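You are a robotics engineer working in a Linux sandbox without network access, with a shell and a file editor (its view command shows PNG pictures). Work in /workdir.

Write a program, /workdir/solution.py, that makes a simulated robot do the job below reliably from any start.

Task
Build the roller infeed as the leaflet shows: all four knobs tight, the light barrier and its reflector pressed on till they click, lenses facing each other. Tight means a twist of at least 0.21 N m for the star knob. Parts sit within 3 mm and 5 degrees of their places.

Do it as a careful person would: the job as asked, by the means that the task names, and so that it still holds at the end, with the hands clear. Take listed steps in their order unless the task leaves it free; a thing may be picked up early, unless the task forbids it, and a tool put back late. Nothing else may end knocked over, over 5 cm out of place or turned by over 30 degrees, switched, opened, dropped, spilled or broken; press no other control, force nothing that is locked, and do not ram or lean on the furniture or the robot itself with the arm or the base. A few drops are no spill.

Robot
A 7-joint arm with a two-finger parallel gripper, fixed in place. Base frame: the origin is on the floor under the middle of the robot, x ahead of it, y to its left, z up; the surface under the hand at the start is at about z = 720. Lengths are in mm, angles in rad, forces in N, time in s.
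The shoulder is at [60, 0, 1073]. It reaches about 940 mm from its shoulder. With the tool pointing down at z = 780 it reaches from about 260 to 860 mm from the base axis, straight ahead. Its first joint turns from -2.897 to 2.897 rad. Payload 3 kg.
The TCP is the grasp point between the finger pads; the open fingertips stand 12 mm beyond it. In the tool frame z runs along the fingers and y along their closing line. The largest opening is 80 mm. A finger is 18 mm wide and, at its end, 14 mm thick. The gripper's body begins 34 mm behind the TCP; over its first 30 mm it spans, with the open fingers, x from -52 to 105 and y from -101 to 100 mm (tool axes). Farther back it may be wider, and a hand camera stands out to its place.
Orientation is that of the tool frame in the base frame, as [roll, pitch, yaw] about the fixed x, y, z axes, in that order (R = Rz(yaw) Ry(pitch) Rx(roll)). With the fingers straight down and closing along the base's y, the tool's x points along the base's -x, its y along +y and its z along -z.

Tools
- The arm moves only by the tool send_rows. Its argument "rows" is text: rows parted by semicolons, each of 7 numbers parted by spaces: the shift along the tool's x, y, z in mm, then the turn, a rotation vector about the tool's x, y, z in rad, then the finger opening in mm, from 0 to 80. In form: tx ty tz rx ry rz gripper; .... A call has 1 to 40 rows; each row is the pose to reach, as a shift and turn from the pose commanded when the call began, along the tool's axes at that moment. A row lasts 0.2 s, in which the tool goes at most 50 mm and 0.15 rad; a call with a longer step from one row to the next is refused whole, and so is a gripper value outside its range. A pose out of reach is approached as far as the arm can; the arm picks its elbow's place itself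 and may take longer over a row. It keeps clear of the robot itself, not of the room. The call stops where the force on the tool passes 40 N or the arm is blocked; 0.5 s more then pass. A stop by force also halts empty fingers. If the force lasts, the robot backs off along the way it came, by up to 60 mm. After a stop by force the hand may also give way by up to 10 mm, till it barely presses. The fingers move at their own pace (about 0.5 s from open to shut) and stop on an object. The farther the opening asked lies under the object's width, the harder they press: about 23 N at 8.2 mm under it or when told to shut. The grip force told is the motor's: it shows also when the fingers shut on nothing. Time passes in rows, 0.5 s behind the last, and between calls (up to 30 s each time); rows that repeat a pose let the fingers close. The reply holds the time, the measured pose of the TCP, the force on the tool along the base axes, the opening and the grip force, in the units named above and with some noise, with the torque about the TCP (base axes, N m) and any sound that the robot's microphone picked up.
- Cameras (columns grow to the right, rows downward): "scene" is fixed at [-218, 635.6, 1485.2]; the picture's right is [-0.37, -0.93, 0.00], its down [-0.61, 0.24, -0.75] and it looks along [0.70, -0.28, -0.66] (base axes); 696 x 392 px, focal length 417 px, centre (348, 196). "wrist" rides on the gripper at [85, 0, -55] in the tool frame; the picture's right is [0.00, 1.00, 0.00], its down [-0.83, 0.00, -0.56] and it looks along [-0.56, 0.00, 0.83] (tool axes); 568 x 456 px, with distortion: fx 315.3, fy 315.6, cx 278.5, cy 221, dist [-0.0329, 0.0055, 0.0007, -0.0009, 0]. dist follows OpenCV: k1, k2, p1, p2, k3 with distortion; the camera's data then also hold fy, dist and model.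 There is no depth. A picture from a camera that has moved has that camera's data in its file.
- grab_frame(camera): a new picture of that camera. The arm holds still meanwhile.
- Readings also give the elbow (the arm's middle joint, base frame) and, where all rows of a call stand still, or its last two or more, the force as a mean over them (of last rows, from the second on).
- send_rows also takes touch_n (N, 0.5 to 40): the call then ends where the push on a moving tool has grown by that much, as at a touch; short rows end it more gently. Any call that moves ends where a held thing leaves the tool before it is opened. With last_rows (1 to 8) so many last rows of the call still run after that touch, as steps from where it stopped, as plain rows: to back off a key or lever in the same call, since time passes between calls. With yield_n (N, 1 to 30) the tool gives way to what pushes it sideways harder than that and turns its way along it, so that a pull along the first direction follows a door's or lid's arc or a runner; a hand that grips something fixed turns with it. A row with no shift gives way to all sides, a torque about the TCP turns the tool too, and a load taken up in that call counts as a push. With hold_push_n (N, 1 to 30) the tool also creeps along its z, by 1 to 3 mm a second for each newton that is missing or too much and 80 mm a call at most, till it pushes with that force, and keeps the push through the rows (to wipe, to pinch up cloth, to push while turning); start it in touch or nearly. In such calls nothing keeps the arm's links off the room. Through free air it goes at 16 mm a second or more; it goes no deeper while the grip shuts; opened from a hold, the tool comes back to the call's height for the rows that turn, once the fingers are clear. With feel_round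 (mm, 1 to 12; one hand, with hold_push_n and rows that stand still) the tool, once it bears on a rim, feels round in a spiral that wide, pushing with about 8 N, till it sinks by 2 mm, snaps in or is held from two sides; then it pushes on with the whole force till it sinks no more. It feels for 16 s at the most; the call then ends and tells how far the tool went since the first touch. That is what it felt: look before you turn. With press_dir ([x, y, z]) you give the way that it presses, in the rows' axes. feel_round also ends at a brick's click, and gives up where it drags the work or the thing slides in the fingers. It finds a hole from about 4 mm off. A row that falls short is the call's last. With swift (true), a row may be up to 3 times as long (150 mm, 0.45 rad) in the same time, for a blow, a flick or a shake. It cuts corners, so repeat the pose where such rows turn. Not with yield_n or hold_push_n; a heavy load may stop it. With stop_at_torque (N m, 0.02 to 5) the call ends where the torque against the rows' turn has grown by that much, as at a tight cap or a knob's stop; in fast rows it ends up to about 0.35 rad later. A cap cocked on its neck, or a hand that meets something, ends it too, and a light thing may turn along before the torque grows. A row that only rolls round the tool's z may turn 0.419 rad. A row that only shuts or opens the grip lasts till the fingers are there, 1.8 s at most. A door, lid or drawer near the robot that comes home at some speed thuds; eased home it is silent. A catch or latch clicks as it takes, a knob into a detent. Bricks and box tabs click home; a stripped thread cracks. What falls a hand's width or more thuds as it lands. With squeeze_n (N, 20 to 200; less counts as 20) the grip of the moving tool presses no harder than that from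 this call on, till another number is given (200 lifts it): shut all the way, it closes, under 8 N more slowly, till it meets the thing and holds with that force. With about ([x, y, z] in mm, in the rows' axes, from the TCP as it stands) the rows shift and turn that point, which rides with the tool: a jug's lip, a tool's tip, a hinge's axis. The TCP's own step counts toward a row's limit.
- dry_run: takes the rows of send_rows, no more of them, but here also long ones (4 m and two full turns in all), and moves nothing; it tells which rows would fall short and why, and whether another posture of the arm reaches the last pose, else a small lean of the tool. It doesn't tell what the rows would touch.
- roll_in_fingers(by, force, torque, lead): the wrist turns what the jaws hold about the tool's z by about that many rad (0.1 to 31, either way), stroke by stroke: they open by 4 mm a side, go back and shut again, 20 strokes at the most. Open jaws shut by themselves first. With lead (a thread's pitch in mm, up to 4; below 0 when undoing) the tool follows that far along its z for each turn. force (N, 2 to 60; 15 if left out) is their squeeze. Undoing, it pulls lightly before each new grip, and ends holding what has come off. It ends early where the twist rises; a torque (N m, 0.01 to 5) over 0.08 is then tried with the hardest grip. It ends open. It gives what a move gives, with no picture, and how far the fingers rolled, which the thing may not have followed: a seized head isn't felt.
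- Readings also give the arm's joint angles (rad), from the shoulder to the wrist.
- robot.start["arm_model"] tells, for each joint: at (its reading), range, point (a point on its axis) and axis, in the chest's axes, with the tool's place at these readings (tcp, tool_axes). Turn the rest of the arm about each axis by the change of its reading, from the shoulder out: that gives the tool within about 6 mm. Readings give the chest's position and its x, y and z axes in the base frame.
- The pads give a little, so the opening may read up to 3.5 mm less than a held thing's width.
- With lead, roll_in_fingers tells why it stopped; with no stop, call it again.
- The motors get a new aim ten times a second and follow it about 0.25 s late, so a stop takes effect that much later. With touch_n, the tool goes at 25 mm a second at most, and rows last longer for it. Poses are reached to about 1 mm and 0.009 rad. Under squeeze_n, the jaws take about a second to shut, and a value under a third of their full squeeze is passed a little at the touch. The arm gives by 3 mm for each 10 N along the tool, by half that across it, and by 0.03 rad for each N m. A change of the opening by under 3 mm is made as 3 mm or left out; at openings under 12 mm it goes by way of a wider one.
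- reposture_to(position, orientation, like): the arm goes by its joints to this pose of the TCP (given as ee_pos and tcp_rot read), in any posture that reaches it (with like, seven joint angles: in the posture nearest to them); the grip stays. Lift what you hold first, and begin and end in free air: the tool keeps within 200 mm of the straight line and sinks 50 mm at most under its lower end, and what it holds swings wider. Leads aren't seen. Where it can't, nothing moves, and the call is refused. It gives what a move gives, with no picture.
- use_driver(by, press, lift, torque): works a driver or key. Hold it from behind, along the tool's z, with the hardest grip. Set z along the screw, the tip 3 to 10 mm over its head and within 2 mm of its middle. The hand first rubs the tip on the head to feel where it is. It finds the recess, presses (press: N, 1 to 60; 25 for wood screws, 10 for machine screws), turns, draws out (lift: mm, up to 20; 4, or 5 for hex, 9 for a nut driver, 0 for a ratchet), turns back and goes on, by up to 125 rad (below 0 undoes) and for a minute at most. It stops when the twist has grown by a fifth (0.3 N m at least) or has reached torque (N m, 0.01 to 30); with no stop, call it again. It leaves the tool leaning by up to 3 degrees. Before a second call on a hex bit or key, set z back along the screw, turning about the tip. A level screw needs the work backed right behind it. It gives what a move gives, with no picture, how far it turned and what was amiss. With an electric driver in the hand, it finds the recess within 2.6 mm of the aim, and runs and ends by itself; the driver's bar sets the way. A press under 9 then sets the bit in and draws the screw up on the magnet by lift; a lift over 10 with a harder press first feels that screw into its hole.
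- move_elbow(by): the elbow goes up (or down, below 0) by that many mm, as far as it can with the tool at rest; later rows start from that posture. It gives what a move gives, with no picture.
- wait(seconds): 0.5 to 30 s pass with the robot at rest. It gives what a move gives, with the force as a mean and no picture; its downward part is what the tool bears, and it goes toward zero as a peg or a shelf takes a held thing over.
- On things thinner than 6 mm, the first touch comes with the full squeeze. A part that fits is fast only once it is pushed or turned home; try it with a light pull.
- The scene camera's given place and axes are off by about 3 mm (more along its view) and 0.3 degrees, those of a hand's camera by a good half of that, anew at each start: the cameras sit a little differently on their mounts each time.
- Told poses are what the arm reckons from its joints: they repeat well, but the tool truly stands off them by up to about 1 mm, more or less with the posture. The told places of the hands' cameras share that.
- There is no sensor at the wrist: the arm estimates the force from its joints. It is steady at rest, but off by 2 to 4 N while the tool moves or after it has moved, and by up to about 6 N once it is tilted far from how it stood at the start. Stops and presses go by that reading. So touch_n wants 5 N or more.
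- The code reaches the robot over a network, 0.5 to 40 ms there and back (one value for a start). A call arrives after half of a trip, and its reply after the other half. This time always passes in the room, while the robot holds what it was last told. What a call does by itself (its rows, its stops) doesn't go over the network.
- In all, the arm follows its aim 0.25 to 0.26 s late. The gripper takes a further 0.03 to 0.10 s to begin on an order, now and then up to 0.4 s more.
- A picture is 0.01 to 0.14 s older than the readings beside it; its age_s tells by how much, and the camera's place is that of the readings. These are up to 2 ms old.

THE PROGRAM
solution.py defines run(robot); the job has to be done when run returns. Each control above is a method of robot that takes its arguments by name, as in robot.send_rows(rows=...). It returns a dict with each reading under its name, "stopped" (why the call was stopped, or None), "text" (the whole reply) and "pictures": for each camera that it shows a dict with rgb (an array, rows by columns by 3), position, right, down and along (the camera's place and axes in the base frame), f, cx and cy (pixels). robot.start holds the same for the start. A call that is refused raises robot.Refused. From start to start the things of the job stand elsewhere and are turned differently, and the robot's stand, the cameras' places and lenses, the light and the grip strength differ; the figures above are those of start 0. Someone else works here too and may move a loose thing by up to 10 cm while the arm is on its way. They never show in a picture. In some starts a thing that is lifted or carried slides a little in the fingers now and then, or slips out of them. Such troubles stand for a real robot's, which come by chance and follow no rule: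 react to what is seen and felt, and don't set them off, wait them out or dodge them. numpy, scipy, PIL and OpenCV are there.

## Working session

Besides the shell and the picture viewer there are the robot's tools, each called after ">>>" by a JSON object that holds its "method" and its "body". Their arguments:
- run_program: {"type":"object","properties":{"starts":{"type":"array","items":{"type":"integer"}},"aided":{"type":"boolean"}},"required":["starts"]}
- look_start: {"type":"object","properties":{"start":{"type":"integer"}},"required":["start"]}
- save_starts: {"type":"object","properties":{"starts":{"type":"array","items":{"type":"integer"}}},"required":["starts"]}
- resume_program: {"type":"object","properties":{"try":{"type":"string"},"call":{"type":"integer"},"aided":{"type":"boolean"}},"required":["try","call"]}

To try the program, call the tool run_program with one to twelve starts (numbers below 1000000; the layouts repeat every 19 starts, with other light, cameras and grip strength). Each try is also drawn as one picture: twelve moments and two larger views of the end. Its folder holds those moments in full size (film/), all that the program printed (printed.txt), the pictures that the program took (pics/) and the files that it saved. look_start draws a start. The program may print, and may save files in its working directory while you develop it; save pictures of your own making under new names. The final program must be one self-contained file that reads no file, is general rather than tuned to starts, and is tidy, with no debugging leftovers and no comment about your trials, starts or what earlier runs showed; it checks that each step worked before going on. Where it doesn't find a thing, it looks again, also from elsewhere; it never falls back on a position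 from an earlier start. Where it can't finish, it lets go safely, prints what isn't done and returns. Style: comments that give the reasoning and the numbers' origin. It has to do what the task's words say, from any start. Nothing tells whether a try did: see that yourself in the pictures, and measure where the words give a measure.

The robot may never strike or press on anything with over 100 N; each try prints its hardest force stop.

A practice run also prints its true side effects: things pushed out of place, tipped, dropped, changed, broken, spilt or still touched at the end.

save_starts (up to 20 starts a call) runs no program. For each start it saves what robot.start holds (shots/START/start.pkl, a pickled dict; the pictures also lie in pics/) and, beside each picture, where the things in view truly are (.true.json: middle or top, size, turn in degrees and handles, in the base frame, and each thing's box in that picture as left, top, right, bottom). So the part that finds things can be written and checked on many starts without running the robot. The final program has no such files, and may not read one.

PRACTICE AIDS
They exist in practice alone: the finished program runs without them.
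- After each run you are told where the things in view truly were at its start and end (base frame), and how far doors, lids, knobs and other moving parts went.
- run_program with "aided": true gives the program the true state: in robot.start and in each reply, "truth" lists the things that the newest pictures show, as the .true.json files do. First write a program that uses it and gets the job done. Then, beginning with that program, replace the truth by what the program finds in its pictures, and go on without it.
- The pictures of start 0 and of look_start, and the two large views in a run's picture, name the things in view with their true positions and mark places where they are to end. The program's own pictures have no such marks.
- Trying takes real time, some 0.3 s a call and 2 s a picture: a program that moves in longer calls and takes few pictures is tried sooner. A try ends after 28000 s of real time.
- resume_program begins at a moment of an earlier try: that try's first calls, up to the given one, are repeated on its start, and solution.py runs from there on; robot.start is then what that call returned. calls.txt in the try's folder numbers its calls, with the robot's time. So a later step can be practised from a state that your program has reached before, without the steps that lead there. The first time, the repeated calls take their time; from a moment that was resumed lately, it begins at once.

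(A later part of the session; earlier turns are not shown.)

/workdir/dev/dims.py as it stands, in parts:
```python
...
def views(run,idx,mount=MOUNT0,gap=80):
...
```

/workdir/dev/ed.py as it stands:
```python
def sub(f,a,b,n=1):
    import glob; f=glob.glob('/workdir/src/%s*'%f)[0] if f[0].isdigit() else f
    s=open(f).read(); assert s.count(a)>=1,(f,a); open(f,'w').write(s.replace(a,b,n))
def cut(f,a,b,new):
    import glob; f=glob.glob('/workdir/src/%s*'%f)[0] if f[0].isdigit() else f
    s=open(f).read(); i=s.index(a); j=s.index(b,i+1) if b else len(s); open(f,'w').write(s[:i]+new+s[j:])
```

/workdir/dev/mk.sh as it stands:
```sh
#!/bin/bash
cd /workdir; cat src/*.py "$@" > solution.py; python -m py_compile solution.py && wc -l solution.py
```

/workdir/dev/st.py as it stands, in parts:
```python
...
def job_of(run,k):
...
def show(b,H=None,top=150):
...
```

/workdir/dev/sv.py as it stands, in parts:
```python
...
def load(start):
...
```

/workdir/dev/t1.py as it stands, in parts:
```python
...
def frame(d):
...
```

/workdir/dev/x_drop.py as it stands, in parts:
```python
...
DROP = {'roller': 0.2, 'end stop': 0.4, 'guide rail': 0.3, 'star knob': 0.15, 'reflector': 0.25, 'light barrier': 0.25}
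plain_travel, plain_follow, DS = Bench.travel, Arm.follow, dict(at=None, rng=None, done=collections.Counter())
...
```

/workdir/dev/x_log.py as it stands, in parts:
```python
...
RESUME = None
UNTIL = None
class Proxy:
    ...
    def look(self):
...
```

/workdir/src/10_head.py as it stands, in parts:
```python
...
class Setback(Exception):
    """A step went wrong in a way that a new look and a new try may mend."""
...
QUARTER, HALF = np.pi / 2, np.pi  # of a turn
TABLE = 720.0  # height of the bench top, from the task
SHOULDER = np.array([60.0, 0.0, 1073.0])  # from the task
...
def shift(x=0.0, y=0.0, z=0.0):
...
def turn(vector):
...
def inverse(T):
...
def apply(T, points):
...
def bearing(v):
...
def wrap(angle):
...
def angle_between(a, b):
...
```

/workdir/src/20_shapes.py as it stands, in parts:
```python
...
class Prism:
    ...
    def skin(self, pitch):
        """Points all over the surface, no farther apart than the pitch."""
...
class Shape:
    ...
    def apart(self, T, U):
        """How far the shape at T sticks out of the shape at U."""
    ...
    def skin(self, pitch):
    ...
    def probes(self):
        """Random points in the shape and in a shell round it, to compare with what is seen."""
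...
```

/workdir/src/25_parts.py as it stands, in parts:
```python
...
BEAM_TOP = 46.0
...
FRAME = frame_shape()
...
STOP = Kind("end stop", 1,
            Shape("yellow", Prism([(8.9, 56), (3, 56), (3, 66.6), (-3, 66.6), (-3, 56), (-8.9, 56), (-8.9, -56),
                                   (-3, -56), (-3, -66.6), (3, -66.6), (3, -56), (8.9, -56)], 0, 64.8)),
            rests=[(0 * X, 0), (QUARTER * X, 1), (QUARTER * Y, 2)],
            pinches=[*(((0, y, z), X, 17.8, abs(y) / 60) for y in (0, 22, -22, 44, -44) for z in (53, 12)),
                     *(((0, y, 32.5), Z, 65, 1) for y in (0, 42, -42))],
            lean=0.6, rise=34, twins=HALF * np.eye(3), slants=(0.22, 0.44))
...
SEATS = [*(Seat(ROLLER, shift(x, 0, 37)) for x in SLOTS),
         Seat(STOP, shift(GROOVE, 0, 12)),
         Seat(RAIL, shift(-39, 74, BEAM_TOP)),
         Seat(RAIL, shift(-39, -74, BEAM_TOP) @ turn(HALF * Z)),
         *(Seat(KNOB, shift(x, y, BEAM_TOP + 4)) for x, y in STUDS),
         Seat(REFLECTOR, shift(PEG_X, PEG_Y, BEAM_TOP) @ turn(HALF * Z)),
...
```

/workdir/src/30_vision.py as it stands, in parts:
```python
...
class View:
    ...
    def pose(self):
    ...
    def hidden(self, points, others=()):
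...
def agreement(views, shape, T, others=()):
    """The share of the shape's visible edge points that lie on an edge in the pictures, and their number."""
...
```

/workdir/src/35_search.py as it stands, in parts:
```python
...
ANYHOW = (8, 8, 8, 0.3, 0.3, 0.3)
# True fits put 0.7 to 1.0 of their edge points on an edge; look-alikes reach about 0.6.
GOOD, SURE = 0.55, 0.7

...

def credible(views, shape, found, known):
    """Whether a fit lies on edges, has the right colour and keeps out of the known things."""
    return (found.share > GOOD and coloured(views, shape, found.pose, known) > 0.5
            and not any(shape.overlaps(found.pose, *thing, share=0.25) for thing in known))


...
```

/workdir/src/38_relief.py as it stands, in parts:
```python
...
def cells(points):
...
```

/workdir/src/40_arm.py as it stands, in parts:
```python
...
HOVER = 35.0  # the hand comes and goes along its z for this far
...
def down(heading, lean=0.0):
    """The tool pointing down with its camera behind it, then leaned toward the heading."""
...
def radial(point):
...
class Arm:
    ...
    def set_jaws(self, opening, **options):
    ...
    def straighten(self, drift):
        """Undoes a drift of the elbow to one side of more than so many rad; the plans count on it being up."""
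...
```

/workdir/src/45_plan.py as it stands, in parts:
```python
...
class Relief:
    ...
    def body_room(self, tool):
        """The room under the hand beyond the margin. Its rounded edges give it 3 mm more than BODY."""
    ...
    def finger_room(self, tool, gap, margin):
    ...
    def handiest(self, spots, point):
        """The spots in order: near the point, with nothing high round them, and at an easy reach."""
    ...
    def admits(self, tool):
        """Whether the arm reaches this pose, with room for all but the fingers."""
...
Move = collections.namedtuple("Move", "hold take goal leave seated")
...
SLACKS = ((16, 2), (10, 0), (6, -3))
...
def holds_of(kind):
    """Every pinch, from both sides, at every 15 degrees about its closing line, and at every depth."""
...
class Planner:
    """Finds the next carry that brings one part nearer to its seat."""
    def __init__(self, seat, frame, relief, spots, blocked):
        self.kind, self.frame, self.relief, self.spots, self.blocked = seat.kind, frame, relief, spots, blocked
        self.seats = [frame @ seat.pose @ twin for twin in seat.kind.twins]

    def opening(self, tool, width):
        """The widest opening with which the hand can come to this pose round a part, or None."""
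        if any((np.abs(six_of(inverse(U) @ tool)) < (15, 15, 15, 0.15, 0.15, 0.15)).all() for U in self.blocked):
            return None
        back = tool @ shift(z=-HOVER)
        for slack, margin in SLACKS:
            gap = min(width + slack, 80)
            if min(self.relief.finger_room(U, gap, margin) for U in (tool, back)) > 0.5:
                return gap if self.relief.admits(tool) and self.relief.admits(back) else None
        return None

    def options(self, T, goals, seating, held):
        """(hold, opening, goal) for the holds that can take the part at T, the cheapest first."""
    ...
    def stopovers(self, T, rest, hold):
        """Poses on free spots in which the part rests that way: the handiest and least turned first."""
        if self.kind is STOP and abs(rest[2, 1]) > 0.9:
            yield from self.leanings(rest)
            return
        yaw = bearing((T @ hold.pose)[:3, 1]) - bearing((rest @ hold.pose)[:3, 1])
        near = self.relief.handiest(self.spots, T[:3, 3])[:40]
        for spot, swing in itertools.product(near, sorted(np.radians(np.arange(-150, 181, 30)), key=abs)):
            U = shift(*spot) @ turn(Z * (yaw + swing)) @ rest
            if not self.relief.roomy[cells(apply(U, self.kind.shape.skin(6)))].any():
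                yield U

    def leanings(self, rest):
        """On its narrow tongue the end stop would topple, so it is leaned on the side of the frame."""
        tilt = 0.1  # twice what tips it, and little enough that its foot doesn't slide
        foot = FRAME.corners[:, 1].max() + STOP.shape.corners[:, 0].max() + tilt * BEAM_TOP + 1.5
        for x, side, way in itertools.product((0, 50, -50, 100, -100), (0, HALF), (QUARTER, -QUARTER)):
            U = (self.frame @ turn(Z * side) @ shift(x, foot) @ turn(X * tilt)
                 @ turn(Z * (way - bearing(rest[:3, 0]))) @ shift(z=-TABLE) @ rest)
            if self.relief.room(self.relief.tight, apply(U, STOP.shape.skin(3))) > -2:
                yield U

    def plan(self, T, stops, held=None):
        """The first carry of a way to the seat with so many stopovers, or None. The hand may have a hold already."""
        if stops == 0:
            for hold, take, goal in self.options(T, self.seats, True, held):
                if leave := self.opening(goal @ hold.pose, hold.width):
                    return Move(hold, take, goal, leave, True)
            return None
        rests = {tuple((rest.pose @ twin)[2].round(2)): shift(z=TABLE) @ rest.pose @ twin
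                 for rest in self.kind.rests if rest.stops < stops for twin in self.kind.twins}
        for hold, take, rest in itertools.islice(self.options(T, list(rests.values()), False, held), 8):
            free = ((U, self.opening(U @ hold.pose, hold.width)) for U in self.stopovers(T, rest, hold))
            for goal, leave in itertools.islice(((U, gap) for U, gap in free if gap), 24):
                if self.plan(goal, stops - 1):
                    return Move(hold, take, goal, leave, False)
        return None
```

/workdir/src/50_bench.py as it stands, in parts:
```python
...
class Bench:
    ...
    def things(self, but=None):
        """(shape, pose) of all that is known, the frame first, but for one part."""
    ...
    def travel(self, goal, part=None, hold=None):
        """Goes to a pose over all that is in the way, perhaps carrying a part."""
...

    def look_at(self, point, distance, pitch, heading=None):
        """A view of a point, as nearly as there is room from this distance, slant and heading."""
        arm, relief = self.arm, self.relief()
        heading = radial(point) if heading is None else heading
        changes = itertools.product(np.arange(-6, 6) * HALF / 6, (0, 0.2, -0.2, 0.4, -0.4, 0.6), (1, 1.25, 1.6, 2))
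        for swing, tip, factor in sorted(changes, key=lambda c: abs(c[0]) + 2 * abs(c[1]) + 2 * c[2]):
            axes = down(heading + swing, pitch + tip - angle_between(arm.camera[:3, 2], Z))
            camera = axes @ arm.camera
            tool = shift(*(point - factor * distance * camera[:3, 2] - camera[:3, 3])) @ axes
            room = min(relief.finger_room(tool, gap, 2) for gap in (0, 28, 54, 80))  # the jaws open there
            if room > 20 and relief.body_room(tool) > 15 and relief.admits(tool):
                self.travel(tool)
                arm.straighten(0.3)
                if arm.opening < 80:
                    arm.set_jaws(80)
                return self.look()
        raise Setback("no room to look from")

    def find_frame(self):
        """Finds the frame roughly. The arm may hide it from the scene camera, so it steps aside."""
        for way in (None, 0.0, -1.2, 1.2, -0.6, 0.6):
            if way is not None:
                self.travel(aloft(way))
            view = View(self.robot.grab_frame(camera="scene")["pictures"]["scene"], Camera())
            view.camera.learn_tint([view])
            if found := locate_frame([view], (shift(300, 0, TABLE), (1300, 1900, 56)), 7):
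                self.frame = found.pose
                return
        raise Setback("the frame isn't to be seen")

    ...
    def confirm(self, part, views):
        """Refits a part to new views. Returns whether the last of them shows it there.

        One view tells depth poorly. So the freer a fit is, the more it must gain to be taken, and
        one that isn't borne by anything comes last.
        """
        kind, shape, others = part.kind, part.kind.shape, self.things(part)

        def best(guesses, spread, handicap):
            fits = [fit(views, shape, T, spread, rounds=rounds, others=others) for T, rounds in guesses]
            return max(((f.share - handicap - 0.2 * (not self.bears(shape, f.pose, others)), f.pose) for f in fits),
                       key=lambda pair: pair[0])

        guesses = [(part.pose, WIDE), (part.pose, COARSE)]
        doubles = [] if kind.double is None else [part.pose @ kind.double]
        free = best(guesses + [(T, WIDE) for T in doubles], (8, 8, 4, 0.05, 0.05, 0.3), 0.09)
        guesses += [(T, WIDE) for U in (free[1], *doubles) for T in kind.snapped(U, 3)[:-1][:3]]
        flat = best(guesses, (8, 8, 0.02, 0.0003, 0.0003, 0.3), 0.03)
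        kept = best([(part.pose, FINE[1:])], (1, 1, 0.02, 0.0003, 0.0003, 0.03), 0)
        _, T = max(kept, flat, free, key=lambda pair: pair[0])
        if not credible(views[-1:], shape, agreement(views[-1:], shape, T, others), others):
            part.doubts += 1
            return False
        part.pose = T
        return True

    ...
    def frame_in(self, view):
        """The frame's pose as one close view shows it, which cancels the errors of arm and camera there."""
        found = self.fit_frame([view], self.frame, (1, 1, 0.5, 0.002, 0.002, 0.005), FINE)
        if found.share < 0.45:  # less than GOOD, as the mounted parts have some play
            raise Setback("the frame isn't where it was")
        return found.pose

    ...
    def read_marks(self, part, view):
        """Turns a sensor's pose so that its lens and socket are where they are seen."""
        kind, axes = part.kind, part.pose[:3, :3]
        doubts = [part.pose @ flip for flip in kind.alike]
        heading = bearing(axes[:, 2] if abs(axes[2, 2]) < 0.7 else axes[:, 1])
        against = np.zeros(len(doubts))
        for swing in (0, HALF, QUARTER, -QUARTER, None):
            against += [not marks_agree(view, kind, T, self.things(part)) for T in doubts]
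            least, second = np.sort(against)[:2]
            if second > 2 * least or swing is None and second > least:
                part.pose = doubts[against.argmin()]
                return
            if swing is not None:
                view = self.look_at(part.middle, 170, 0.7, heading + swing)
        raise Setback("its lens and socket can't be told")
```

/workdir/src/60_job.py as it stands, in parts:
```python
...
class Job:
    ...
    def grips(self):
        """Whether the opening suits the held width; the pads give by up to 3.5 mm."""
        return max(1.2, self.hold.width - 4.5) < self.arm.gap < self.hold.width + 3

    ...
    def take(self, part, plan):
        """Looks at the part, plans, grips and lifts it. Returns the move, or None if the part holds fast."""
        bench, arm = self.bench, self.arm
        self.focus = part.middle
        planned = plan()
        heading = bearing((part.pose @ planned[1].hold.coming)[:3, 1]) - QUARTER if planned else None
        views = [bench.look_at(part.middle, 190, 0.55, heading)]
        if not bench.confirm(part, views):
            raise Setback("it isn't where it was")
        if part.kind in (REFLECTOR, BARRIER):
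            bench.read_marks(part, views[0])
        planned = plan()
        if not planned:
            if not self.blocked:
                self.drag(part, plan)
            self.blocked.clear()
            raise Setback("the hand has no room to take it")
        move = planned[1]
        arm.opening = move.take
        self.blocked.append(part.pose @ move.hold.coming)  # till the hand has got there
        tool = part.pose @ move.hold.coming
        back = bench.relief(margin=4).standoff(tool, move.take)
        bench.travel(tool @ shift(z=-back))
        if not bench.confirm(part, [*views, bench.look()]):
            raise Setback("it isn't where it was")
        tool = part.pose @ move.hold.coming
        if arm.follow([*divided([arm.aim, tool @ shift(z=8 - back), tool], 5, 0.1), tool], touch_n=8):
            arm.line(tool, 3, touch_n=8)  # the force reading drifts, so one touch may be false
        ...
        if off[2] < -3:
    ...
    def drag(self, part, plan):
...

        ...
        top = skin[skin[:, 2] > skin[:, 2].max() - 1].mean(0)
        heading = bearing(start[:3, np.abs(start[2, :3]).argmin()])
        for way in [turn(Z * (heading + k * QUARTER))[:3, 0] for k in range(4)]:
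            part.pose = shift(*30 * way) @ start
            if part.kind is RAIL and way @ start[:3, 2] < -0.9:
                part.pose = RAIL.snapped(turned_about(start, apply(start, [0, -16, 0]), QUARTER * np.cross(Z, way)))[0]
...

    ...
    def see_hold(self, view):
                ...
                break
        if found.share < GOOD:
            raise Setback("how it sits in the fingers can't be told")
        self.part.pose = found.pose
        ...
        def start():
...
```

```bash
cd /workdir/dev; cat > /tmp/e.py <<'E'
from ed import *
sub('45','''        back = tool @ shift(z=-HOVER)
        for slack, margin in SLACKS:''','''        if self.relief.finger_room(tool, width + 1, -3) < 0:  # the jaws would shut on something else
            return None
        back = tool @ shift(z=-HOVER)
        for slack, margin in SLACKS:''')
sub('25','''*(((0, y, 32.5), Z, 65, 1) for y in (0, 42, -42))]''','''*(((0, y, 32.5), Z, 66, 1) for y in (0, 42, -42))]''')
sub('60','''self.arm.gap < self.hold.width + 3''','''self.arm.gap < self.hold.width + 2.2''')
sub('60','''        if found.share < GOOD:
            raise Setback("how it sits''','''        if found.share < FAIR:
            raise Setback("how it sits''')
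sub('35','''# True fits put 0.7 to 1.0 of their edge points on an edge; look-alikes reach about 0.6.
GOOD, SURE = 0.55, 0.7''','''# True fits put 0.7 to 1.0 of their edge points on an edge; look-alikes reach about 0.6. Less will
# do to bear out a pose that is known: some edges fade in a flat light, or against their own colour.
FAIR, GOOD, SURE = 0.45, 0.55, 0.7''')
sub('35','''def credible(views, shape, found, known):''','''def credible(views, shape, found, known, least=GOOD):''')
sub('35','''    return (found.share > GOOD and coloured''','''    return (found.share > least and coloured''')
sub('50','''        if found.share < 0.45:  # less than GOOD, as the mounted parts have some play
''','''        if found.share < FAIR:
''')
sub('50','''        if not credible(views[-1:], shape, agreement(views[-1:], shape, T, others), others):
''','''        least = FAIR if shape.apart(T, part.pose) < 1.5 else GOOD
        if not credible(views[-1:], shape, agreement(views[-1:], shape, T, others), others, least):
''')
cut('50','    def look_at(','    def find_frame','''    def covered(self, part, eye):
        """The share of a part that other things hide from an eye."""
        return hidden(apply(part.pose, part.kind.shape.probes[0]), eye, self.things(part)).mean()

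    def look_at(self, point, distance, pitch, heading=None, part=None):
        """A view of a point, as nearly as there is room from this distance, slant and heading.

        If there is a part to be seen, views in which little of it is hidden come first.
        """
        arm, relief = self.arm, self.relief()
        heading = radial(point) if heading is None else heading
        changes = itertools.product(np.arange(-6, 6) * HALF / 6, (0, 0.2, -0.2, 0.4, -0.4, 0.6), (1, 1.25, 1.6, 2))
        changes = sorted(changes, key=lambda c: abs(c[0]) + 2 * abs(c[1]) + 2 * c[2])
        for most_covered, (swing, tip, factor) in itertools.product((0.25, 0.5, 1), changes):
            axes = down(heading + swing, pitch + tip - angle_between(arm.camera[:3, 2], Z))
            camera = axes @ arm.camera
            eye = point - factor * distance * camera[:3, 2]
            if part and self.covered(part, eye) > most_covered:
                continue
            tool = shift(*(eye - camera[:3, 3])) @ axes
            room = min(relief.finger_room(tool, gap, 2) for gap in (0, 28, 54, 80))  # the jaws open there
            if room > 20 and relief.body_room(tool) > 15 and relief.admits(tool):
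                self.travel(tool)
                arm.straighten(0.3)
                if arm.opening < 80:
                    arm.set_jaws(80)
                return self.look()
        raise Setback("no room to look from")

''')
sub('50','''self.look_at(part.middle, 170, 0.7, heading + swing)''','''self.look_at(part.middle, 170, 0.7, heading + swing, part)''')
sub('60','''bench.look_at(part.middle, 190, 0.55, heading)]''','''bench.look_at(part.middle, 190, 0.55, heading, part)]''')
sub('60','''        if not bench.confirm(part, [*views, bench.look()]):
''','''        views.append(bench.look())
        if bench.covered(part, views[-1].eye) < 0.6 and not bench.confirm(part, views):
''')
sub('60','''        heading = bearing(start[:3, np.abs(start[2, :3]).argmin()])
        for way in [turn(Z * (heading + k * QUARTER))[:3, 0] for k in range(4)]:
            part.pose = shift(*30 * way) @ start
''','''        headings = [bearing(T[:3, np.abs(T[2, :3]).argmin()]) for T in (start, bench.frame)]
        for way in [turn(Z * (heading + k * QUARTER))[:3, 0] for heading in headings for k in range(4)]:
            rooms = [relief.room(relief.tight, skin + far * way) for far in (0, 10, 20, 30)]
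            if min(rooms) < min(rooms[0], 0) - 4:  # something is in its way
                continue
            part.pose = shift(*30 * way) @ start
''')
E
PYTHONPATH=. python /tmp/e.py; ./mk.sh; cat > t61.py <<'E'
from st import *
# stop lying flat at random places: plan the whole route
rng=np.random.default_rng(0)
for run in ('037_start108','037_start109','037_start110','037_start113','037_start114','037_start115','036_start100','036_start101','036_start102','036_start103','036_start105','036_start106'):
    j=job_of(run,6); b=j.bench; part=[p for p in b.loose if p.kind is STOP][0]
    sp=b.relief().handiest(b.spots,part.middle)[:40]
    for k in range(2):
        while True:
            U=shift(*sp[rng.integers(40)],TABLE)@turn(Z*rng.uniform(0,6.3))@STOP.rests[2].pose
            if not b.relief(part).tight[cells(apply(U,STOP.shape.skin(6)))].any(): break
        part.pose=U; t=time.time(); out=[]
        for n in range(5):
            r=j.plan([part],SEATS[6])
            if not r: out.append('NONE'); break
            m=r[1]; lean=lambda T:round(np.degrees(angle_between(T[:3,2],-Z)))
            out.append('w%d %d>%d z%d %s'%(m.hold.width,lean(part.pose@m.hold.coming),lean(m.goal@m.hold.pose),(m.goal@m.hold.pose)[2,3]-720,apply(inverse(b.frame)@m.goal,STOP.shape.middle).round()))
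            part.pose=m.goal
            if m.seated: break
        print(run,'%.0fs'%(time.time()-t),*out,sep=' | ')
E
python t61.py
```

```text
2161 solution.py
037_start108 | 4s | w66 0>0 z16 [ 305. -150.    9.] | w66 30>66 z113 [-50. -98.  66.] | w17 58>30 z64 [141.   0.  44.]
037_start108 | 1s | w66 30>66 z113 [-50. -98.  66.] | w17 58>30 z64 [141.   0.  44.]
037_start109 | 97s | NONE
037_start109 | 92s | NONE
037_start110 | 1s | w66 0>0 z18 [254. -33.   9.] | w66 30>66 z113 [ 50. -98.  66.] | w17 58>30 z65 [141.   0.  44.]
037_start110 | 1s | w66 0>0 z16 [254. -33.   9.] | w66 30>66 z113 [ 50. -98.  66.] | w17 58>30 z65 [141.   0.  44.]
037_start113 | 10s | NONE
037_start113 | 11s | NONE
037_start114 | 11s | NONE
037_start114 | 6s | NONE
037_start115 | 65s | NONE
037_start115 | 61s | NONE
036_start100 | 67s | NONE
036_start100 | 62s | NONE
036_start101 | 2s | w66 0>0 z16 [244.  20.   9.] | w66 30>66 z113 [-50. -98.  66.] | w17 58>30 z64 [141.   0.  44.]
036_start101 | 1s | w66 0>0 z16 [ 434. -129.   10.] | w66 30>66 z112 [  0. -98.  66.] | w17 58>30 z64 [141.   0.  44.]Traceback (most recent call last):
  File "/workdir/dev/t61.py", line 5, in <module>
    j=job_of(run,6); b=j.bench; part=[p for p in b.loose if p.kind is STOP][0]
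  File "/workdir/dev/st.py", line 5, in job_of
    S=pickle.load(open(glob.glob('/workdir/runs/%s*/state%02d.pkl'%(run,k))[0],'rb')); j=Job(Fake()); b=j.bench
                       ~~~~~~~~~~~~~~~~~~~~~~~~~~~~~~~~~~~~~~~~~~~~~~~~~~~~^^^
IndexError: list index out of range
```

```bash
cd /workdir/dev; cat > t62.py <<'E'
from st import *
for run in ('037_start108','037_start109','037_start113','037_start114','037_start115','036_start100'):
    j=job_of(run,6); b=j.bench; part=[p for p in b.loose if p.kind is STOP][0]
    R=b.relief(part,8); P=Planner(SEATS[6],b.frame,R,b.spots,[])
    rest=shift(z=TABLE)@STOP.rests[1].pose
    print(run,'frame r %.0f'%np.linalg.norm((b.frame[:3,3]-SHOULDER)[:2]),'yaw-radial %.0f'%np.degrees(wrap(bearing(b.frame[:3,0])-radial(b.frame[:3,3]))))
    for U in P.leanings(rest):
        m=apply(inverse(b.frame)@U,STOP.shape.middle).round()
        if abs(m[0])==50: continue
        p0=P.plan(U,0); p1=p0 or P.plan(U,1)
        hs=[h for h in holds_of(STOP) if h.width==66 and np.allclose(h.coming,h.pose) and angle_between((U@h.pose)[:3,2],-Z)<1.1]
        ok=[h for h in hs[::3] if P.opening(U@h.pose,66)]
        print('   ',m,bool(p0),bool(p1),len(hs[::3]),sorted({round(np.degrees(angle_between((U@h.pose)[:3,2],-Z))*np.sign((inverse(b.frame)@U@h.pose)[1,2]*-m[1])) for h in ok}))
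E
python t62.py
```

```text
037_start108 frame r 530 yaw-radial -79
    [100.  98.  66.] True True 112 [-36, -6, 9, 24]
    [100.  98.  66.] True True 112 [-36, -6, 9, 24]
037_start109 frame r 635 yaw-radial -98
    [ -0. -98.  66.] True True 112 [-51, -36, -21, -6, 9, 24]
    [ -0. -98.  66.] True True 112 [-51, -36, -21, -6, 9, 24]
    [100.  98.  66.] True True 112 [-36, -21, -6, 9]
    [100.  98.  66.] True True 112 [-36, -21, -6, 9]
037_start113 frame r 652 yaw-radial -85
    [-0. 98. 66.] False True 112 [-36, -21, -6, 9]
    [-0. 98. 66.] False True 112 [-36, -21, -6, 9]
    [ -0. -98.  66.] False True 112 [-51, -36, -21, -6, 9, 24]
    [  0. -98.  66.] False True 112 [-51, -36, -21, -6, 9, 24]
    [100.  98.  66.] False True 112 [-36, -21, -6]
    [100. -98.  66.] False True 112 [-51, -36, -21, -6, 9]
    [100. -98.  66.] False True 112 [-51, -36, -21, -6, 9]
037_start114 frame r 647 yaw-radial -82
    [  0. -98.  66.] False True 112 [-51, -36, -21, -6, 9, 24]
    [  0. -98.  66.] False True 112 [-51, -36, -21, -6, 9]
    [-100.  -98.   66.] False True 112 [-51, -36, -21, -6, 9, 24]
    [-100.  -98.   66.] False True 112 [-51, -36, -21, -6, 9, 24]
    [-100.   98.   66.] False True 112 [-36, -21, -6, 9]
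    [-100.   98.   66.] False True 112 [-36, -21, -6, 9]
    [100. -98.  66.] False True 112 [-51, -36, -21, -6, 9]
    [100. -98.  66.] False True 112 [-51, -36, -21, -6, 9]
037_start115 frame r 545 yaw-radial -89
036_start100 frame r 553 yaw-radial -97
```

```bash
cd /workdir/dev; cat > /tmp/e.py <<'E'
from ed import *
sub('45','''            if self.relief.room(self.relief.tight, apply(U, STOP.shape.skin(3))) > -2:
                yield U
''','''            if self.relief.room(self.relief.tight, apply(U, STOP.shape.skin(3)) + 3 * side_way) > -2:
                yield U
''')
cut('45','    def leanings(','    def plan(self','''    def leanings(self, rest):
        """On its narrow tongue the end stop would topple, so it is leaned on the side of the frame."""
        tilt = 0.1  # twice what tips it, and little enough that its foot doesn't slide
        foot = FRAME.corners[:, 1].max() + STOP.shape.corners[:, 0].max() + tilt * BEAM_TOP + 1.5
        for x, side, way in itertools.product((0, 40, -40, 80, -80, 120, -120), (0, HALF), (QUARTER, -QUARTER)):
            T = self.frame @ turn(Z * side) @ shift(x, foot)
            U = T @ turn(X * tilt) @ turn(Z * (way - bearing(rest[:3, 0]))) @ shift(z=-TABLE) @ rest
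            if self.relief.room(self.relief.tight, apply(U, STOP.shape.skin(3)) + 3 * T[:3, 1]) > -2:
                yield U

''')
cut('45','        for hold, take, rest in itertools.islice(',None,'''        tried = set()  # attitudes of the hand on the part, each with a rest; another depth seldom does better
        for hold, take, rest in self.options(T, list(rests.values()), False, held):
            attitude = tuple(np.r_[hold.coming[:3, :3].ravel(), rest[2, :3]].round(2))
            if attitude not in tried and len(tried) < 10:
                tried.add(attitude)
                free = ((U, self.opening(U @ hold.pose, hold.width)) for U in self.stopovers(T, rest, hold))
                for goal, leave in itertools.islice(((U, gap) for U, gap in free if gap), 24):
                    if self.leads_on(tuple(goal.ravel()), stops - 1):
                        return Move(hold, take, goal, leave, False)
            if len(tried) == 10:
                break
        return None
''')
sub('45','''            if attitude not in tried and len(tried) < 10:''','''            if attitude not in tried:''')
sub('45','''        self.seats = [frame @ seat.pose @ twin for twin in seat.kind.twins]
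''','''        self.seats = [frame @ seat.pose @ twin for twin in seat.kind.twins]
        self.leads_on = functools.cache(lambda numbers, stops: self.plan(np.reshape(numbers, (4, 4)), stops))
''')
E
PYTHONPATH=. python /tmp/e.py; ./mk.sh; sed -i "s/,'036_start102'//; s/,'036_start103'//" t61.py; timeout 550 python t61.py
```

```text
2166 solution.py
037_start108 | 2s | w66 0>0 z16 [ 305. -150.    9.] | w66 30>66 z113 [ -0. -98.  66.] | w17 58>30 z64 [141.   0.  44.]
037_start108 | 4s | w66 0>0 z16 [ 242. -128.    9.] | w66 30>66 z113 [  0. -98.  66.] | w17 58>30 z64 [141.   0.  44.]
037_start109 | 26s | NONE
037_start109 | 36s | NONE
037_start110 | 1s | w66 0>0 z18 [254. -33.   9.] | w66 30>66 z113 [ -0. -98.  66.] | w17 58>30 z64 [141.  -0.  44.]
037_start110 | 2s | w66 0>0 z16 [254. -33.   9.] | w66 30>66 z113 [ -0. -98.  66.] | w17 58>30 z64 [141.  -0.  44.]
037_start113 | 4s | NONE
037_start113 | 5s | NONE
037_start114 | 4s | NONE
037_start114 | 4s | NONE
037_start115 | 1s | w66 0>0 z16 [263. -18.   9.] | w66 30>66 z112 [ -0. -98.  66.] | w17 58>30 z64 [141.   0.  44.]
037_start115 | 3s | w66 0>0 z16 [263. -18.   9.] | w66 30>66 z112 [ -0. -98.  66.] | w17 58>30 z64 [141.   0.  44.]
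036_start100 | 9s | w66 0>0 z16 [317.  28.   9.] | w66 30>66 z112 [ 80. -98.  66.] | w17 59>30 z64 [141.   0.  44.]
036_start100 | 8s | w66 0>0 z16 [243. -66.   9.] | w66 30>66 z112 [ 80. -98.  66.] | w17 59>30 z64 [141.   0.  44.]
036_start101 | 4s | w66 0>0 z16 [286. -23.   9.] | w66 30>66 z112 [  0. -98.  66.] | w17 58>30 z64 [141.   0.  44.]
036_start101 | 3s | w66 0>0 z16 [ 434. -129.   10.] | w66 30>66 z112 [-40. -98.  66.] | w17 58>30 z64 [141.   0.  44.]
036_start105 | 6s | w66 0>0 z16 [-372.   40.    8.] | w66 30>66 z113 [-0. 98. 66.] | w17 58>30 z64 [141.  -0.  44.]
036_start105 | 1s | NONE
036_start106 | 38s | NONE
036_start106 | 34s | NONE
```

```bash
cd /workdir/dev; cat > t63.py <<'E'
from st import *
j=job_of('037_start113',6); b=j.bench; part=[p for p in b.loose if p.kind is STOP][0]
R=b.relief(part,8); P=Planner(SEATS[6],b.frame,R,b.spots,[])
lean=lambda T:round(np.degrees(angle_between(T[:3,2],-Z)))
sp=b.relief().handiest(b.spots,part.middle)[0]
T=shift(*sp,TABLE)@turn(Z*(radial([*sp,0])+QUARTER))@STOP.rests[2].pose
print(sp,T)
rests={tuple((rest.pose @ twin)[2].round(2)): shift(z=TABLE) @ rest.pose @ twin for rest in STOP.rests if rest.stops < 2 for twin in STOP.twins}
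print(list(rests))
seen=set()
for h,take,rest in P.options(T,list(rests.values()),False,None):
    a=tuple(np.r_[h.coming[:3,:3].ravel(),rest[2,:3]].round(2))
    if a in seen: continue
    seen.add(a); Us=list(P.stopovers(T,rest,h))
    print(lean(T@h.coming),lean(rest@h.pose),h.pose[:3,3],h.width,len(Us),sum(bool(P.opening(U@h.pose,h.width)) for U in Us))
    if len(seen)>16: break
E
python t63.py
```

```text
[640. 160.] [[ -0.    -0.96  -0.27 648.62]
 [  0.    -0.27   0.96 128.77]
 [ -1.     0.     0.   728.9 ]
 [  0.     0.     0.     1.  ]]
[(np.float64(0.0), np.float64(0.0), np.float64(1.0), np.float64(0.0)), (np.float64(0.0), np.float64(0.0), np.float64(-1.0), np.float64(64.8)), (np.float64(0.0), np.float64(1.0), np.float64(0.0), np.float64(66.6)), (np.float64(0.0), np.float64(-1.0), np.float64(-0.0), np.float64(66.6))]
30 60 [-10.39 -48.    32.5 ] 66 28 0
30 60 [-10.39 -48.    32.5 ] 66 28 0
```

```bash
cd /workdir/dev; cat > /tmp/e.py <<'E'
from ed import *
sub('25','''Z, 66, 1) for y in (0, 42, -42))]''','''Z, 66, 1, range(4, 17, 2)) for y in (0, 42, -42))]''')
E
PYTHONPATH=. python /tmp/e.py; ./mk.sh; timeout 550 python t61.py
```

```text
2166 solution.py
037_start108 | 2s | w66 0>0 z16 [ 305. -150.    9.] | w66 45>51 z117 [ -0. -98.  66.] | w17 58>30 z64 [141.   0.  44.]
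037_start108 | 3s | w66 0>0 z16 [ 263. -107.    9.] | w66 45>51 z117 [ -0. -98.  66.] | w17 58>30 z64 [141.   0.  44.]
037_start109 | 1s | w66 0>0 z16 [367. -99.   9.] | w66 45>51 z117 [ -0. -98.  66.] | w17 58>30 z64 [141.  -0.  44.]
037_start109 | 1s | w66 45>51 z117 [ -0. -98.  66.] | w17 58>30 z64 [141.  -0.  44.]
037_start110 | 2s | w66 0>0 z18 [254. -33.   9.] | w66 30>66 z113 [ -0. -98.  66.] | w17 58>30 z64 [141.  -0.  44.]
037_start110 | 2s | w66 0>0 z16 [254. -33.   9.] | w66 30>66 z113 [ -0. -98.  66.] | w17 58>30 z64 [141.  -0.  44.]
037_start113 | 6s | NONE
037_start113 | 6s | NONE
037_start114 | 5s | w66 45>51 z116 [  0. -98.  66.] | w17 58>30 z54 [  43. -118.   32.] | w17 0>0 z64 [141.   0.  44.]
037_start114 | 7s | w66 0>0 z16 [ 149. -140.    9.] | w66 45>51 z118 [  0. -98.  66.] | w17 58>30 z54 [  43. -118.   32.] | w17 0>0 z64 [141.   0.  44.]
037_start115 | 2s | w66 0>0 z16 [263. -18.   9.] | w66 30>66 z112 [ -0. -98.  66.] | w17 58>30 z64 [141.   0.  44.]
037_start115 | 2s | w66 0>0 z16 [234. -49.   9.] | w66 45>51 z116 [ -0. -98.  66.] | w17 58>30 z64 [141.   0.  44.]
036_start100 | 9s | w66 0>0 z16 [317.  28.   9.] | w66 30>66 z112 [ 80. -98.  66.] | w17 59>30 z64 [141.   0.  44.]
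036_start100 | 4s | w66 45>51 z116 [ 80. -98.  66.] | w17 59>30 z64 [141.   0.  44.]
036_start101 | 2s | w66 0>0 z16 [265.  41.   9.] | w66 45>51 z116 [  0. -98.  66.] | w17 58>30 z64 [141.   0.  44.]
036_start101 | 3s | w66 0>0 z16 [ 434. -129.   10.] | w66 30>66 z112 [-40. -98.  66.] | w17 58>30 z64 [141.   0.  44.]
036_start105 | 2s | w66 0>0 z16 [-355.   65.    8.] | w66 45>51 z116 [-0. 98. 66.] | w17 58>30 z64 [141.  -0.  44.]
036_start105 | 5s | NONE
036_start106 | 1s | w66 0>0 z16 [252. -63.   9.] | w66 45>51 z116 [  0. -98.  66.] | w17 58>30 z64 [141.  -0.  44.]
036_start106 | 2s | w66 0>0 z16 [252. -63.   9.] | w66 45>51 z117 [  0. -98.  66.] | w17 58>30 z64 [141.  -0.  44.]
```

```bash
cd /workdir/dev; cat >> t63.py <<'E'
for U in P.leanings(list(rests.values())[2]):
    print(apply(inverse(b.frame)@U,STOP.shape.middle).round(), bool(P.plan(U,0)), bool(P.plan(U,1)), end=' ; ')
print(); print([bool(P.plan(T,k)) for k in range(4)])
cv2.imwrite('/workdir/v/a.png',show(b))
E
python t63.py
```

```text
[640. 160.] [[ -0.    -0.96  -0.27 648.62]
 [  0.    -0.27   0.96 128.77]
 [ -1.     0.     0.   728.9 ]
 [  0.     0.     0.     1.  ]]
[(np.float64(0.0), np.float64(0.0), np.float64(1.0), np.float64(0.0)), (np.float64(0.0), np.float64(0.0), np.float64(-1.0), np.float64(64.8)), (np.float64(0.0), np.float64(1.0), np.float64(0.0), np.float64(66.6)), (np.float64(0.0), np.float64(-1.0), np.float64(-0.0), np.float64(66.6))]
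30 60 [-10.39 -48.    32.5 ] 66 28 0
30 60 [-10.39 -48.    32.5 ] 66 28 0
[-0. 98. 66.] False True ; [-0. 98. 66.] False True ; [ -0. -98.  66.] False True ; [  0. -98.  66.] False True ; [40. 98. 66.] False True ; [40. 98. 66.] False True ; [-40. -98.  66.] False True ; [-40. -98.  66.] False True ; [-40.  98.  66.] False True ; [-40.  98.  66.] False True ; [ 40. -98.  66.] False True ; [ 40. -98.  66.] False True ; [80. 98. 66.] False True ; [80. 98. 66.] False True ; [-80. -98.  66.] False True ; [-80. -98.  66.] False True ; [-80.  98.  66.] False True ; [-80.  98.  66.] False True ; [ 80. -98.  66.] False True ; [ 80. -98.  66.] False True ; [120.  98.  66.] False True ; [120.  98.  66.] False True ; [-120.  -98.   66.] False True ; [-120.  -98.   66.] False True ; [-120.   98.   66.] False True ; [-120.   98.   66.] False True ; [120. -98.  66.] False True ; [120. -98.  66.] False True ; 
[False, False, False, False]
```

```bash
cd /workdir/dev; cat > /tmp/e.py <<'E'
from ed import *
cut('45','        near = self.relief.handiest(self.spots, T[:3, 3])[:40]','    def leanings','''        skin, used = self.kind.shape.skin(6), []
        for spot in self.relief.handiest(self.spots, T[:3, 3])[:120]:
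            if all(np.linalg.norm(spot - other) > 50 for other in used):  # one next to those would do no better
                poses = [shift(*spot) @ turn(Z * (yaw + swing)) @ rest
                         for swing in sorted(np.radians(np.arange(-150, 181, 30)), key=abs)]
                poses = [U for U in poses if not self.relief.roomy[cells(apply(U, skin))].any()]
                used += [spot] * (len(poses) > 6)
                yield from poses

''')
sub('45','if gap), 24):','if gap), 60):')
E
PYTHONPATH=. python /tmp/e.py; ./mk.sh; timeout 550 python t61.py
```

```text
2169 solution.py
037_start108 | 2s | w66 0>0 z16 [ 305. -150.    9.] | w66 45>51 z117 [ -0. -98.  66.] | w17 58>30 z64 [141.   0.  44.]
037_start108 | 2s | w66 0>0 z16 [ 242. -128.    9.] | w66 45>51 z117 [ -0. -98.  66.] | w17 58>30 z64 [141.   0.  44.]
037_start109 | 1s | w66 0>0 z16 [367. -99.   9.] | w66 45>51 z117 [ -0. -98.  66.] | w17 58>30 z64 [141.  -0.  44.]
037_start109 | 1s | w66 45>51 z117 [ -0. -98.  66.] | w17 58>30 z64 [141.  -0.  44.]
037_start110 | 1s | w66 0>0 z18 [254. -33.   9.] | w66 30>66 z113 [ -0. -98.  66.] | w17 58>30 z64 [141.  -0.  44.]
037_start110 | 1s | w66 0>0 z16 [254. -33.   9.] | w66 30>66 z113 [ -0. -98.  66.] | w17 58>30 z64 [141.  -0.  44.]
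037_start113 | 30s | w66 0>0 z16 [363.  -1.   9.] | w66 45>51 z117 [ -0. -98.  66.] | w17 58>30 z54 [ 220. -114.   32.] | w17 0>0 z65 [141.   0.  44.]
037_start113 | 27s | w66 15>15 z18 [275.  80.   9.] | w66 15>15 z18 [339.  61.   9.] | w66 45>51 z117 [  0. -98.  66.] | w17 58>30 z52 [ 220. -114.   32.] | w17 0>0 z64 [141.   0.  44.]
037_start114 | 5s | w66 45>51 z116 [  0. -98.  66.] | w17 58>30 z54 [  43. -118.   32.] | w17 0>0 z64 [141.   0.  44.]
037_start114 | 9s | w66 0>0 z16 [ 149. -140.    9.] | w66 45>51 z118 [  0. -98.  66.] | w17 58>30 z54 [  43. -118.   32.] | w17 0>0 z64 [141.   0.  44.]
037_start115 | 2s | w66 0>0 z16 [263. -18.   9.] | w66 30>66 z112 [ -0. -98.  66.] | w17 58>30 z64 [141.   0.  44.]
037_start115 | 4s | w66 0>0 z16 [233. -19.   9.] | w66 45>51 z116 [ -0. -98.  66.] | w17 58>30 z64 [141.   0.  44.]
036_start100 | 3s | w66 0>0 z16 [317.  28.   9.] | w66 30>66 z112 [  0. -98.  66.] | w17 58>30 z64 [141.   0.  44.]
036_start100 | 1s | w66 45>51 z116 [  0. -98.  66.] | w17 58>30 z64 [141.   0.  44.]
036_start101 | 2s | w66 0>0 z16 [265.  41.   9.] | w66 45>51 z116 [  0. -98.  66.] | w17 58>30 z64 [141.   0.  44.]
036_start101 | 2s | w66 0>0 z16 [ 434. -129.   10.] | w66 30>66 z112 [ -0. -98.  66.] | w17 58>30 z64 [141.   0.  44.]
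036_start105 | 2s | w66 0>0 z16 [-355.   65.    8.] | w66 45>51 z116 [-0. 98. 66.] | w17 58>30 z64 [141.  -0.  44.]
036_start105 | 6s | w66 0>0 z24 [-283.  -94.    8.] | w66 30>66 z113 [-0. 98. 66.] | w17 58>30 z64 [141.  -0.  44.]
036_start106 | 2s | w66 0>0 z16 [252. -63.   9.] | w66 45>51 z116 [  0. -98.  66.] | w17 58>30 z64 [141.  -0.  44.]
036_start106 | 2s | w66 0>0 z16 [252. -63.   9.] | w66 45>51 z117 [  0. -98.  66.] | w17 58>30 z64 [141.  -0.  44.]
```

```bash
cd /workdir; cat > dev/rd.sh <<'E'
#!/bin/bash
# rd.sh RUN STATE UNTIL SEED [POWER]: resume with one forced drop per seat
cd /workdir
sed -e "s/DS\['rng'\].random() < DROP\[part.kind.name\]/True/" -e "s/default_rng(int(abs(self.frame\[0, 3\]) \* 1e4)/default_rng($4 + int(abs(self.frame[0, 3]) * 1e4)/" -e "s/\*\* 0.5/** ${5:-1.5}/" dev/x_drop.py > /tmp/x_drop1.py
sed -i "s|^RESUME = .*|RESUME = '/workdir/runs/$1/state$2.pkl'|; s|^UNTIL = .*|UNTIL = $3|" dev/x_log.py
dev/mk.sh /tmp/x_drop1.py dev/x_log.py
python -c "import pickle; print('call', pickle.load(open('/workdir/runs/$1/state$2.pkl','rb'))['n'])"
E
chmod +x dev/rd.sh; dev/rd.sh 037_start113 06 7 1; tail -3 runs/037_start113/calls.txt | cut -c1-100
```

```text
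2289 solution.py
call 172
664 1533.1 s send_rows
665 1533.1 s grab_frame
666 1536.8 s send_rows
```

>>> {"method": "resume_program", "body": {"try": "037_start113", "call": 172, "aided": true}}

```text
start 113: the program ran to its end; ended at 913 s after 253 calls; force stops 1, the hardest at 40 N; side effects: none; picture: runs/041_start113/film.png
truly, at the start (base frame, mm): roller frame middle [577.0, 399.0, 748.0], turned -48.0 degrees; roller middle [243.0, 408.0, 741.0], turned 44.0 degrees; roller middle [278.0, 443.0, 741.0], turned 44.0 degrees; roller middle [314.0, 478.0, 741.0], turned 44.0 degrees; roller middle [350.0, 513.0, 741.0], turned 44.0 degrees; roller middle [386.0, 548.0, 741.0], turned 44.0 degrees; roller middle [425.0, 740.0, 735.0], turned -84.0 degrees; guide rail middle [459.0, 292.0, 734.0], turned -42.0 degrees; guide rail middle [421.0, 234.0, 734.0], turned 140.0 degrees; end stop middle [882.0, 272.0, 753.0], turned -155.0 degrees; star knob middle [641.0, 0.0, 735.0], turned -149.0 degrees; star knob middle [665.0, 85.0, 735.0], turned 93.0 degrees; star knob middle [761.0, 249.0, 735.0], turned 20.0 degrees; star knob middle [578.0, 172.0, 735.0], turned 16.0 degrees; light barrier middle [761.0, 147.0, 730.0], turned 112.0 degrees; reflector middle [782.0, 24.0, 728.0], turned -40.0 degrees
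truly, at the end (base frame, mm): roller frame middle [576.0, 399.0, 748.0], turned -48.0 degrees; roller middle [613.0, 358.0, 757.0], turned -48.0 degrees; roller middle [582.0, 393.0, 757.0], turned -48.0 degrees; roller middle [550.0, 428.0, 757.0], turned -48.0 degrees; roller middle [518.0, 463.0, 757.0], turned -48.0 degrees; roller middle [487.0, 497.0, 757.0], turned -48.0 degrees; roller middle [646.0, 324.0, 757.0], turned -48.0 degrees; guide rail middle [431.0, 264.0, 734.0], turned -42.0 degrees; guide rail middle [417.0, 230.0, 734.0], turned 136.0 degrees; end stop middle [672.0, 295.0, 765.0], turned 132.0 degrees; star knob middle [641.0, 0.0, 735.0], turned -149.0 degrees; star knob middle [665.0, 85.0, 735.0], turned 93.0 degrees; star knob middle [794.0, 210.0, 734.0], turned 21.0 degrees; star knob middle [578.0, 172.0, 735.0], turned 16.0 degrees; light barrier middle [761.0, 147.0, 730.0], turned 112.0 degrees; reflector middle [782.0, 24.0, 728.0], turned -40.0 degrees
end stop: dropped for the test
end stop: it didn't stay as it was set down
end stop: it didn't stay as it was set down
end stop: it didn't stay as it was set down
end stop: it didn't stay as it was set down
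end stop: it didn't stay as it was set down
end stop: stopped in row 9: the force on the tool passed its limit at 40 N (the readings are from after the stop); the commanded pose is now the measured one
end stop: it didn't stay as it was set down
Not mounted: guide rail, guide rail, star knob, star knob, star knob, star knob, reflector, light barrier.
calls 425 real 465 sim 913 {'send': 224, 'repo': 9, 'grab': 47}
```

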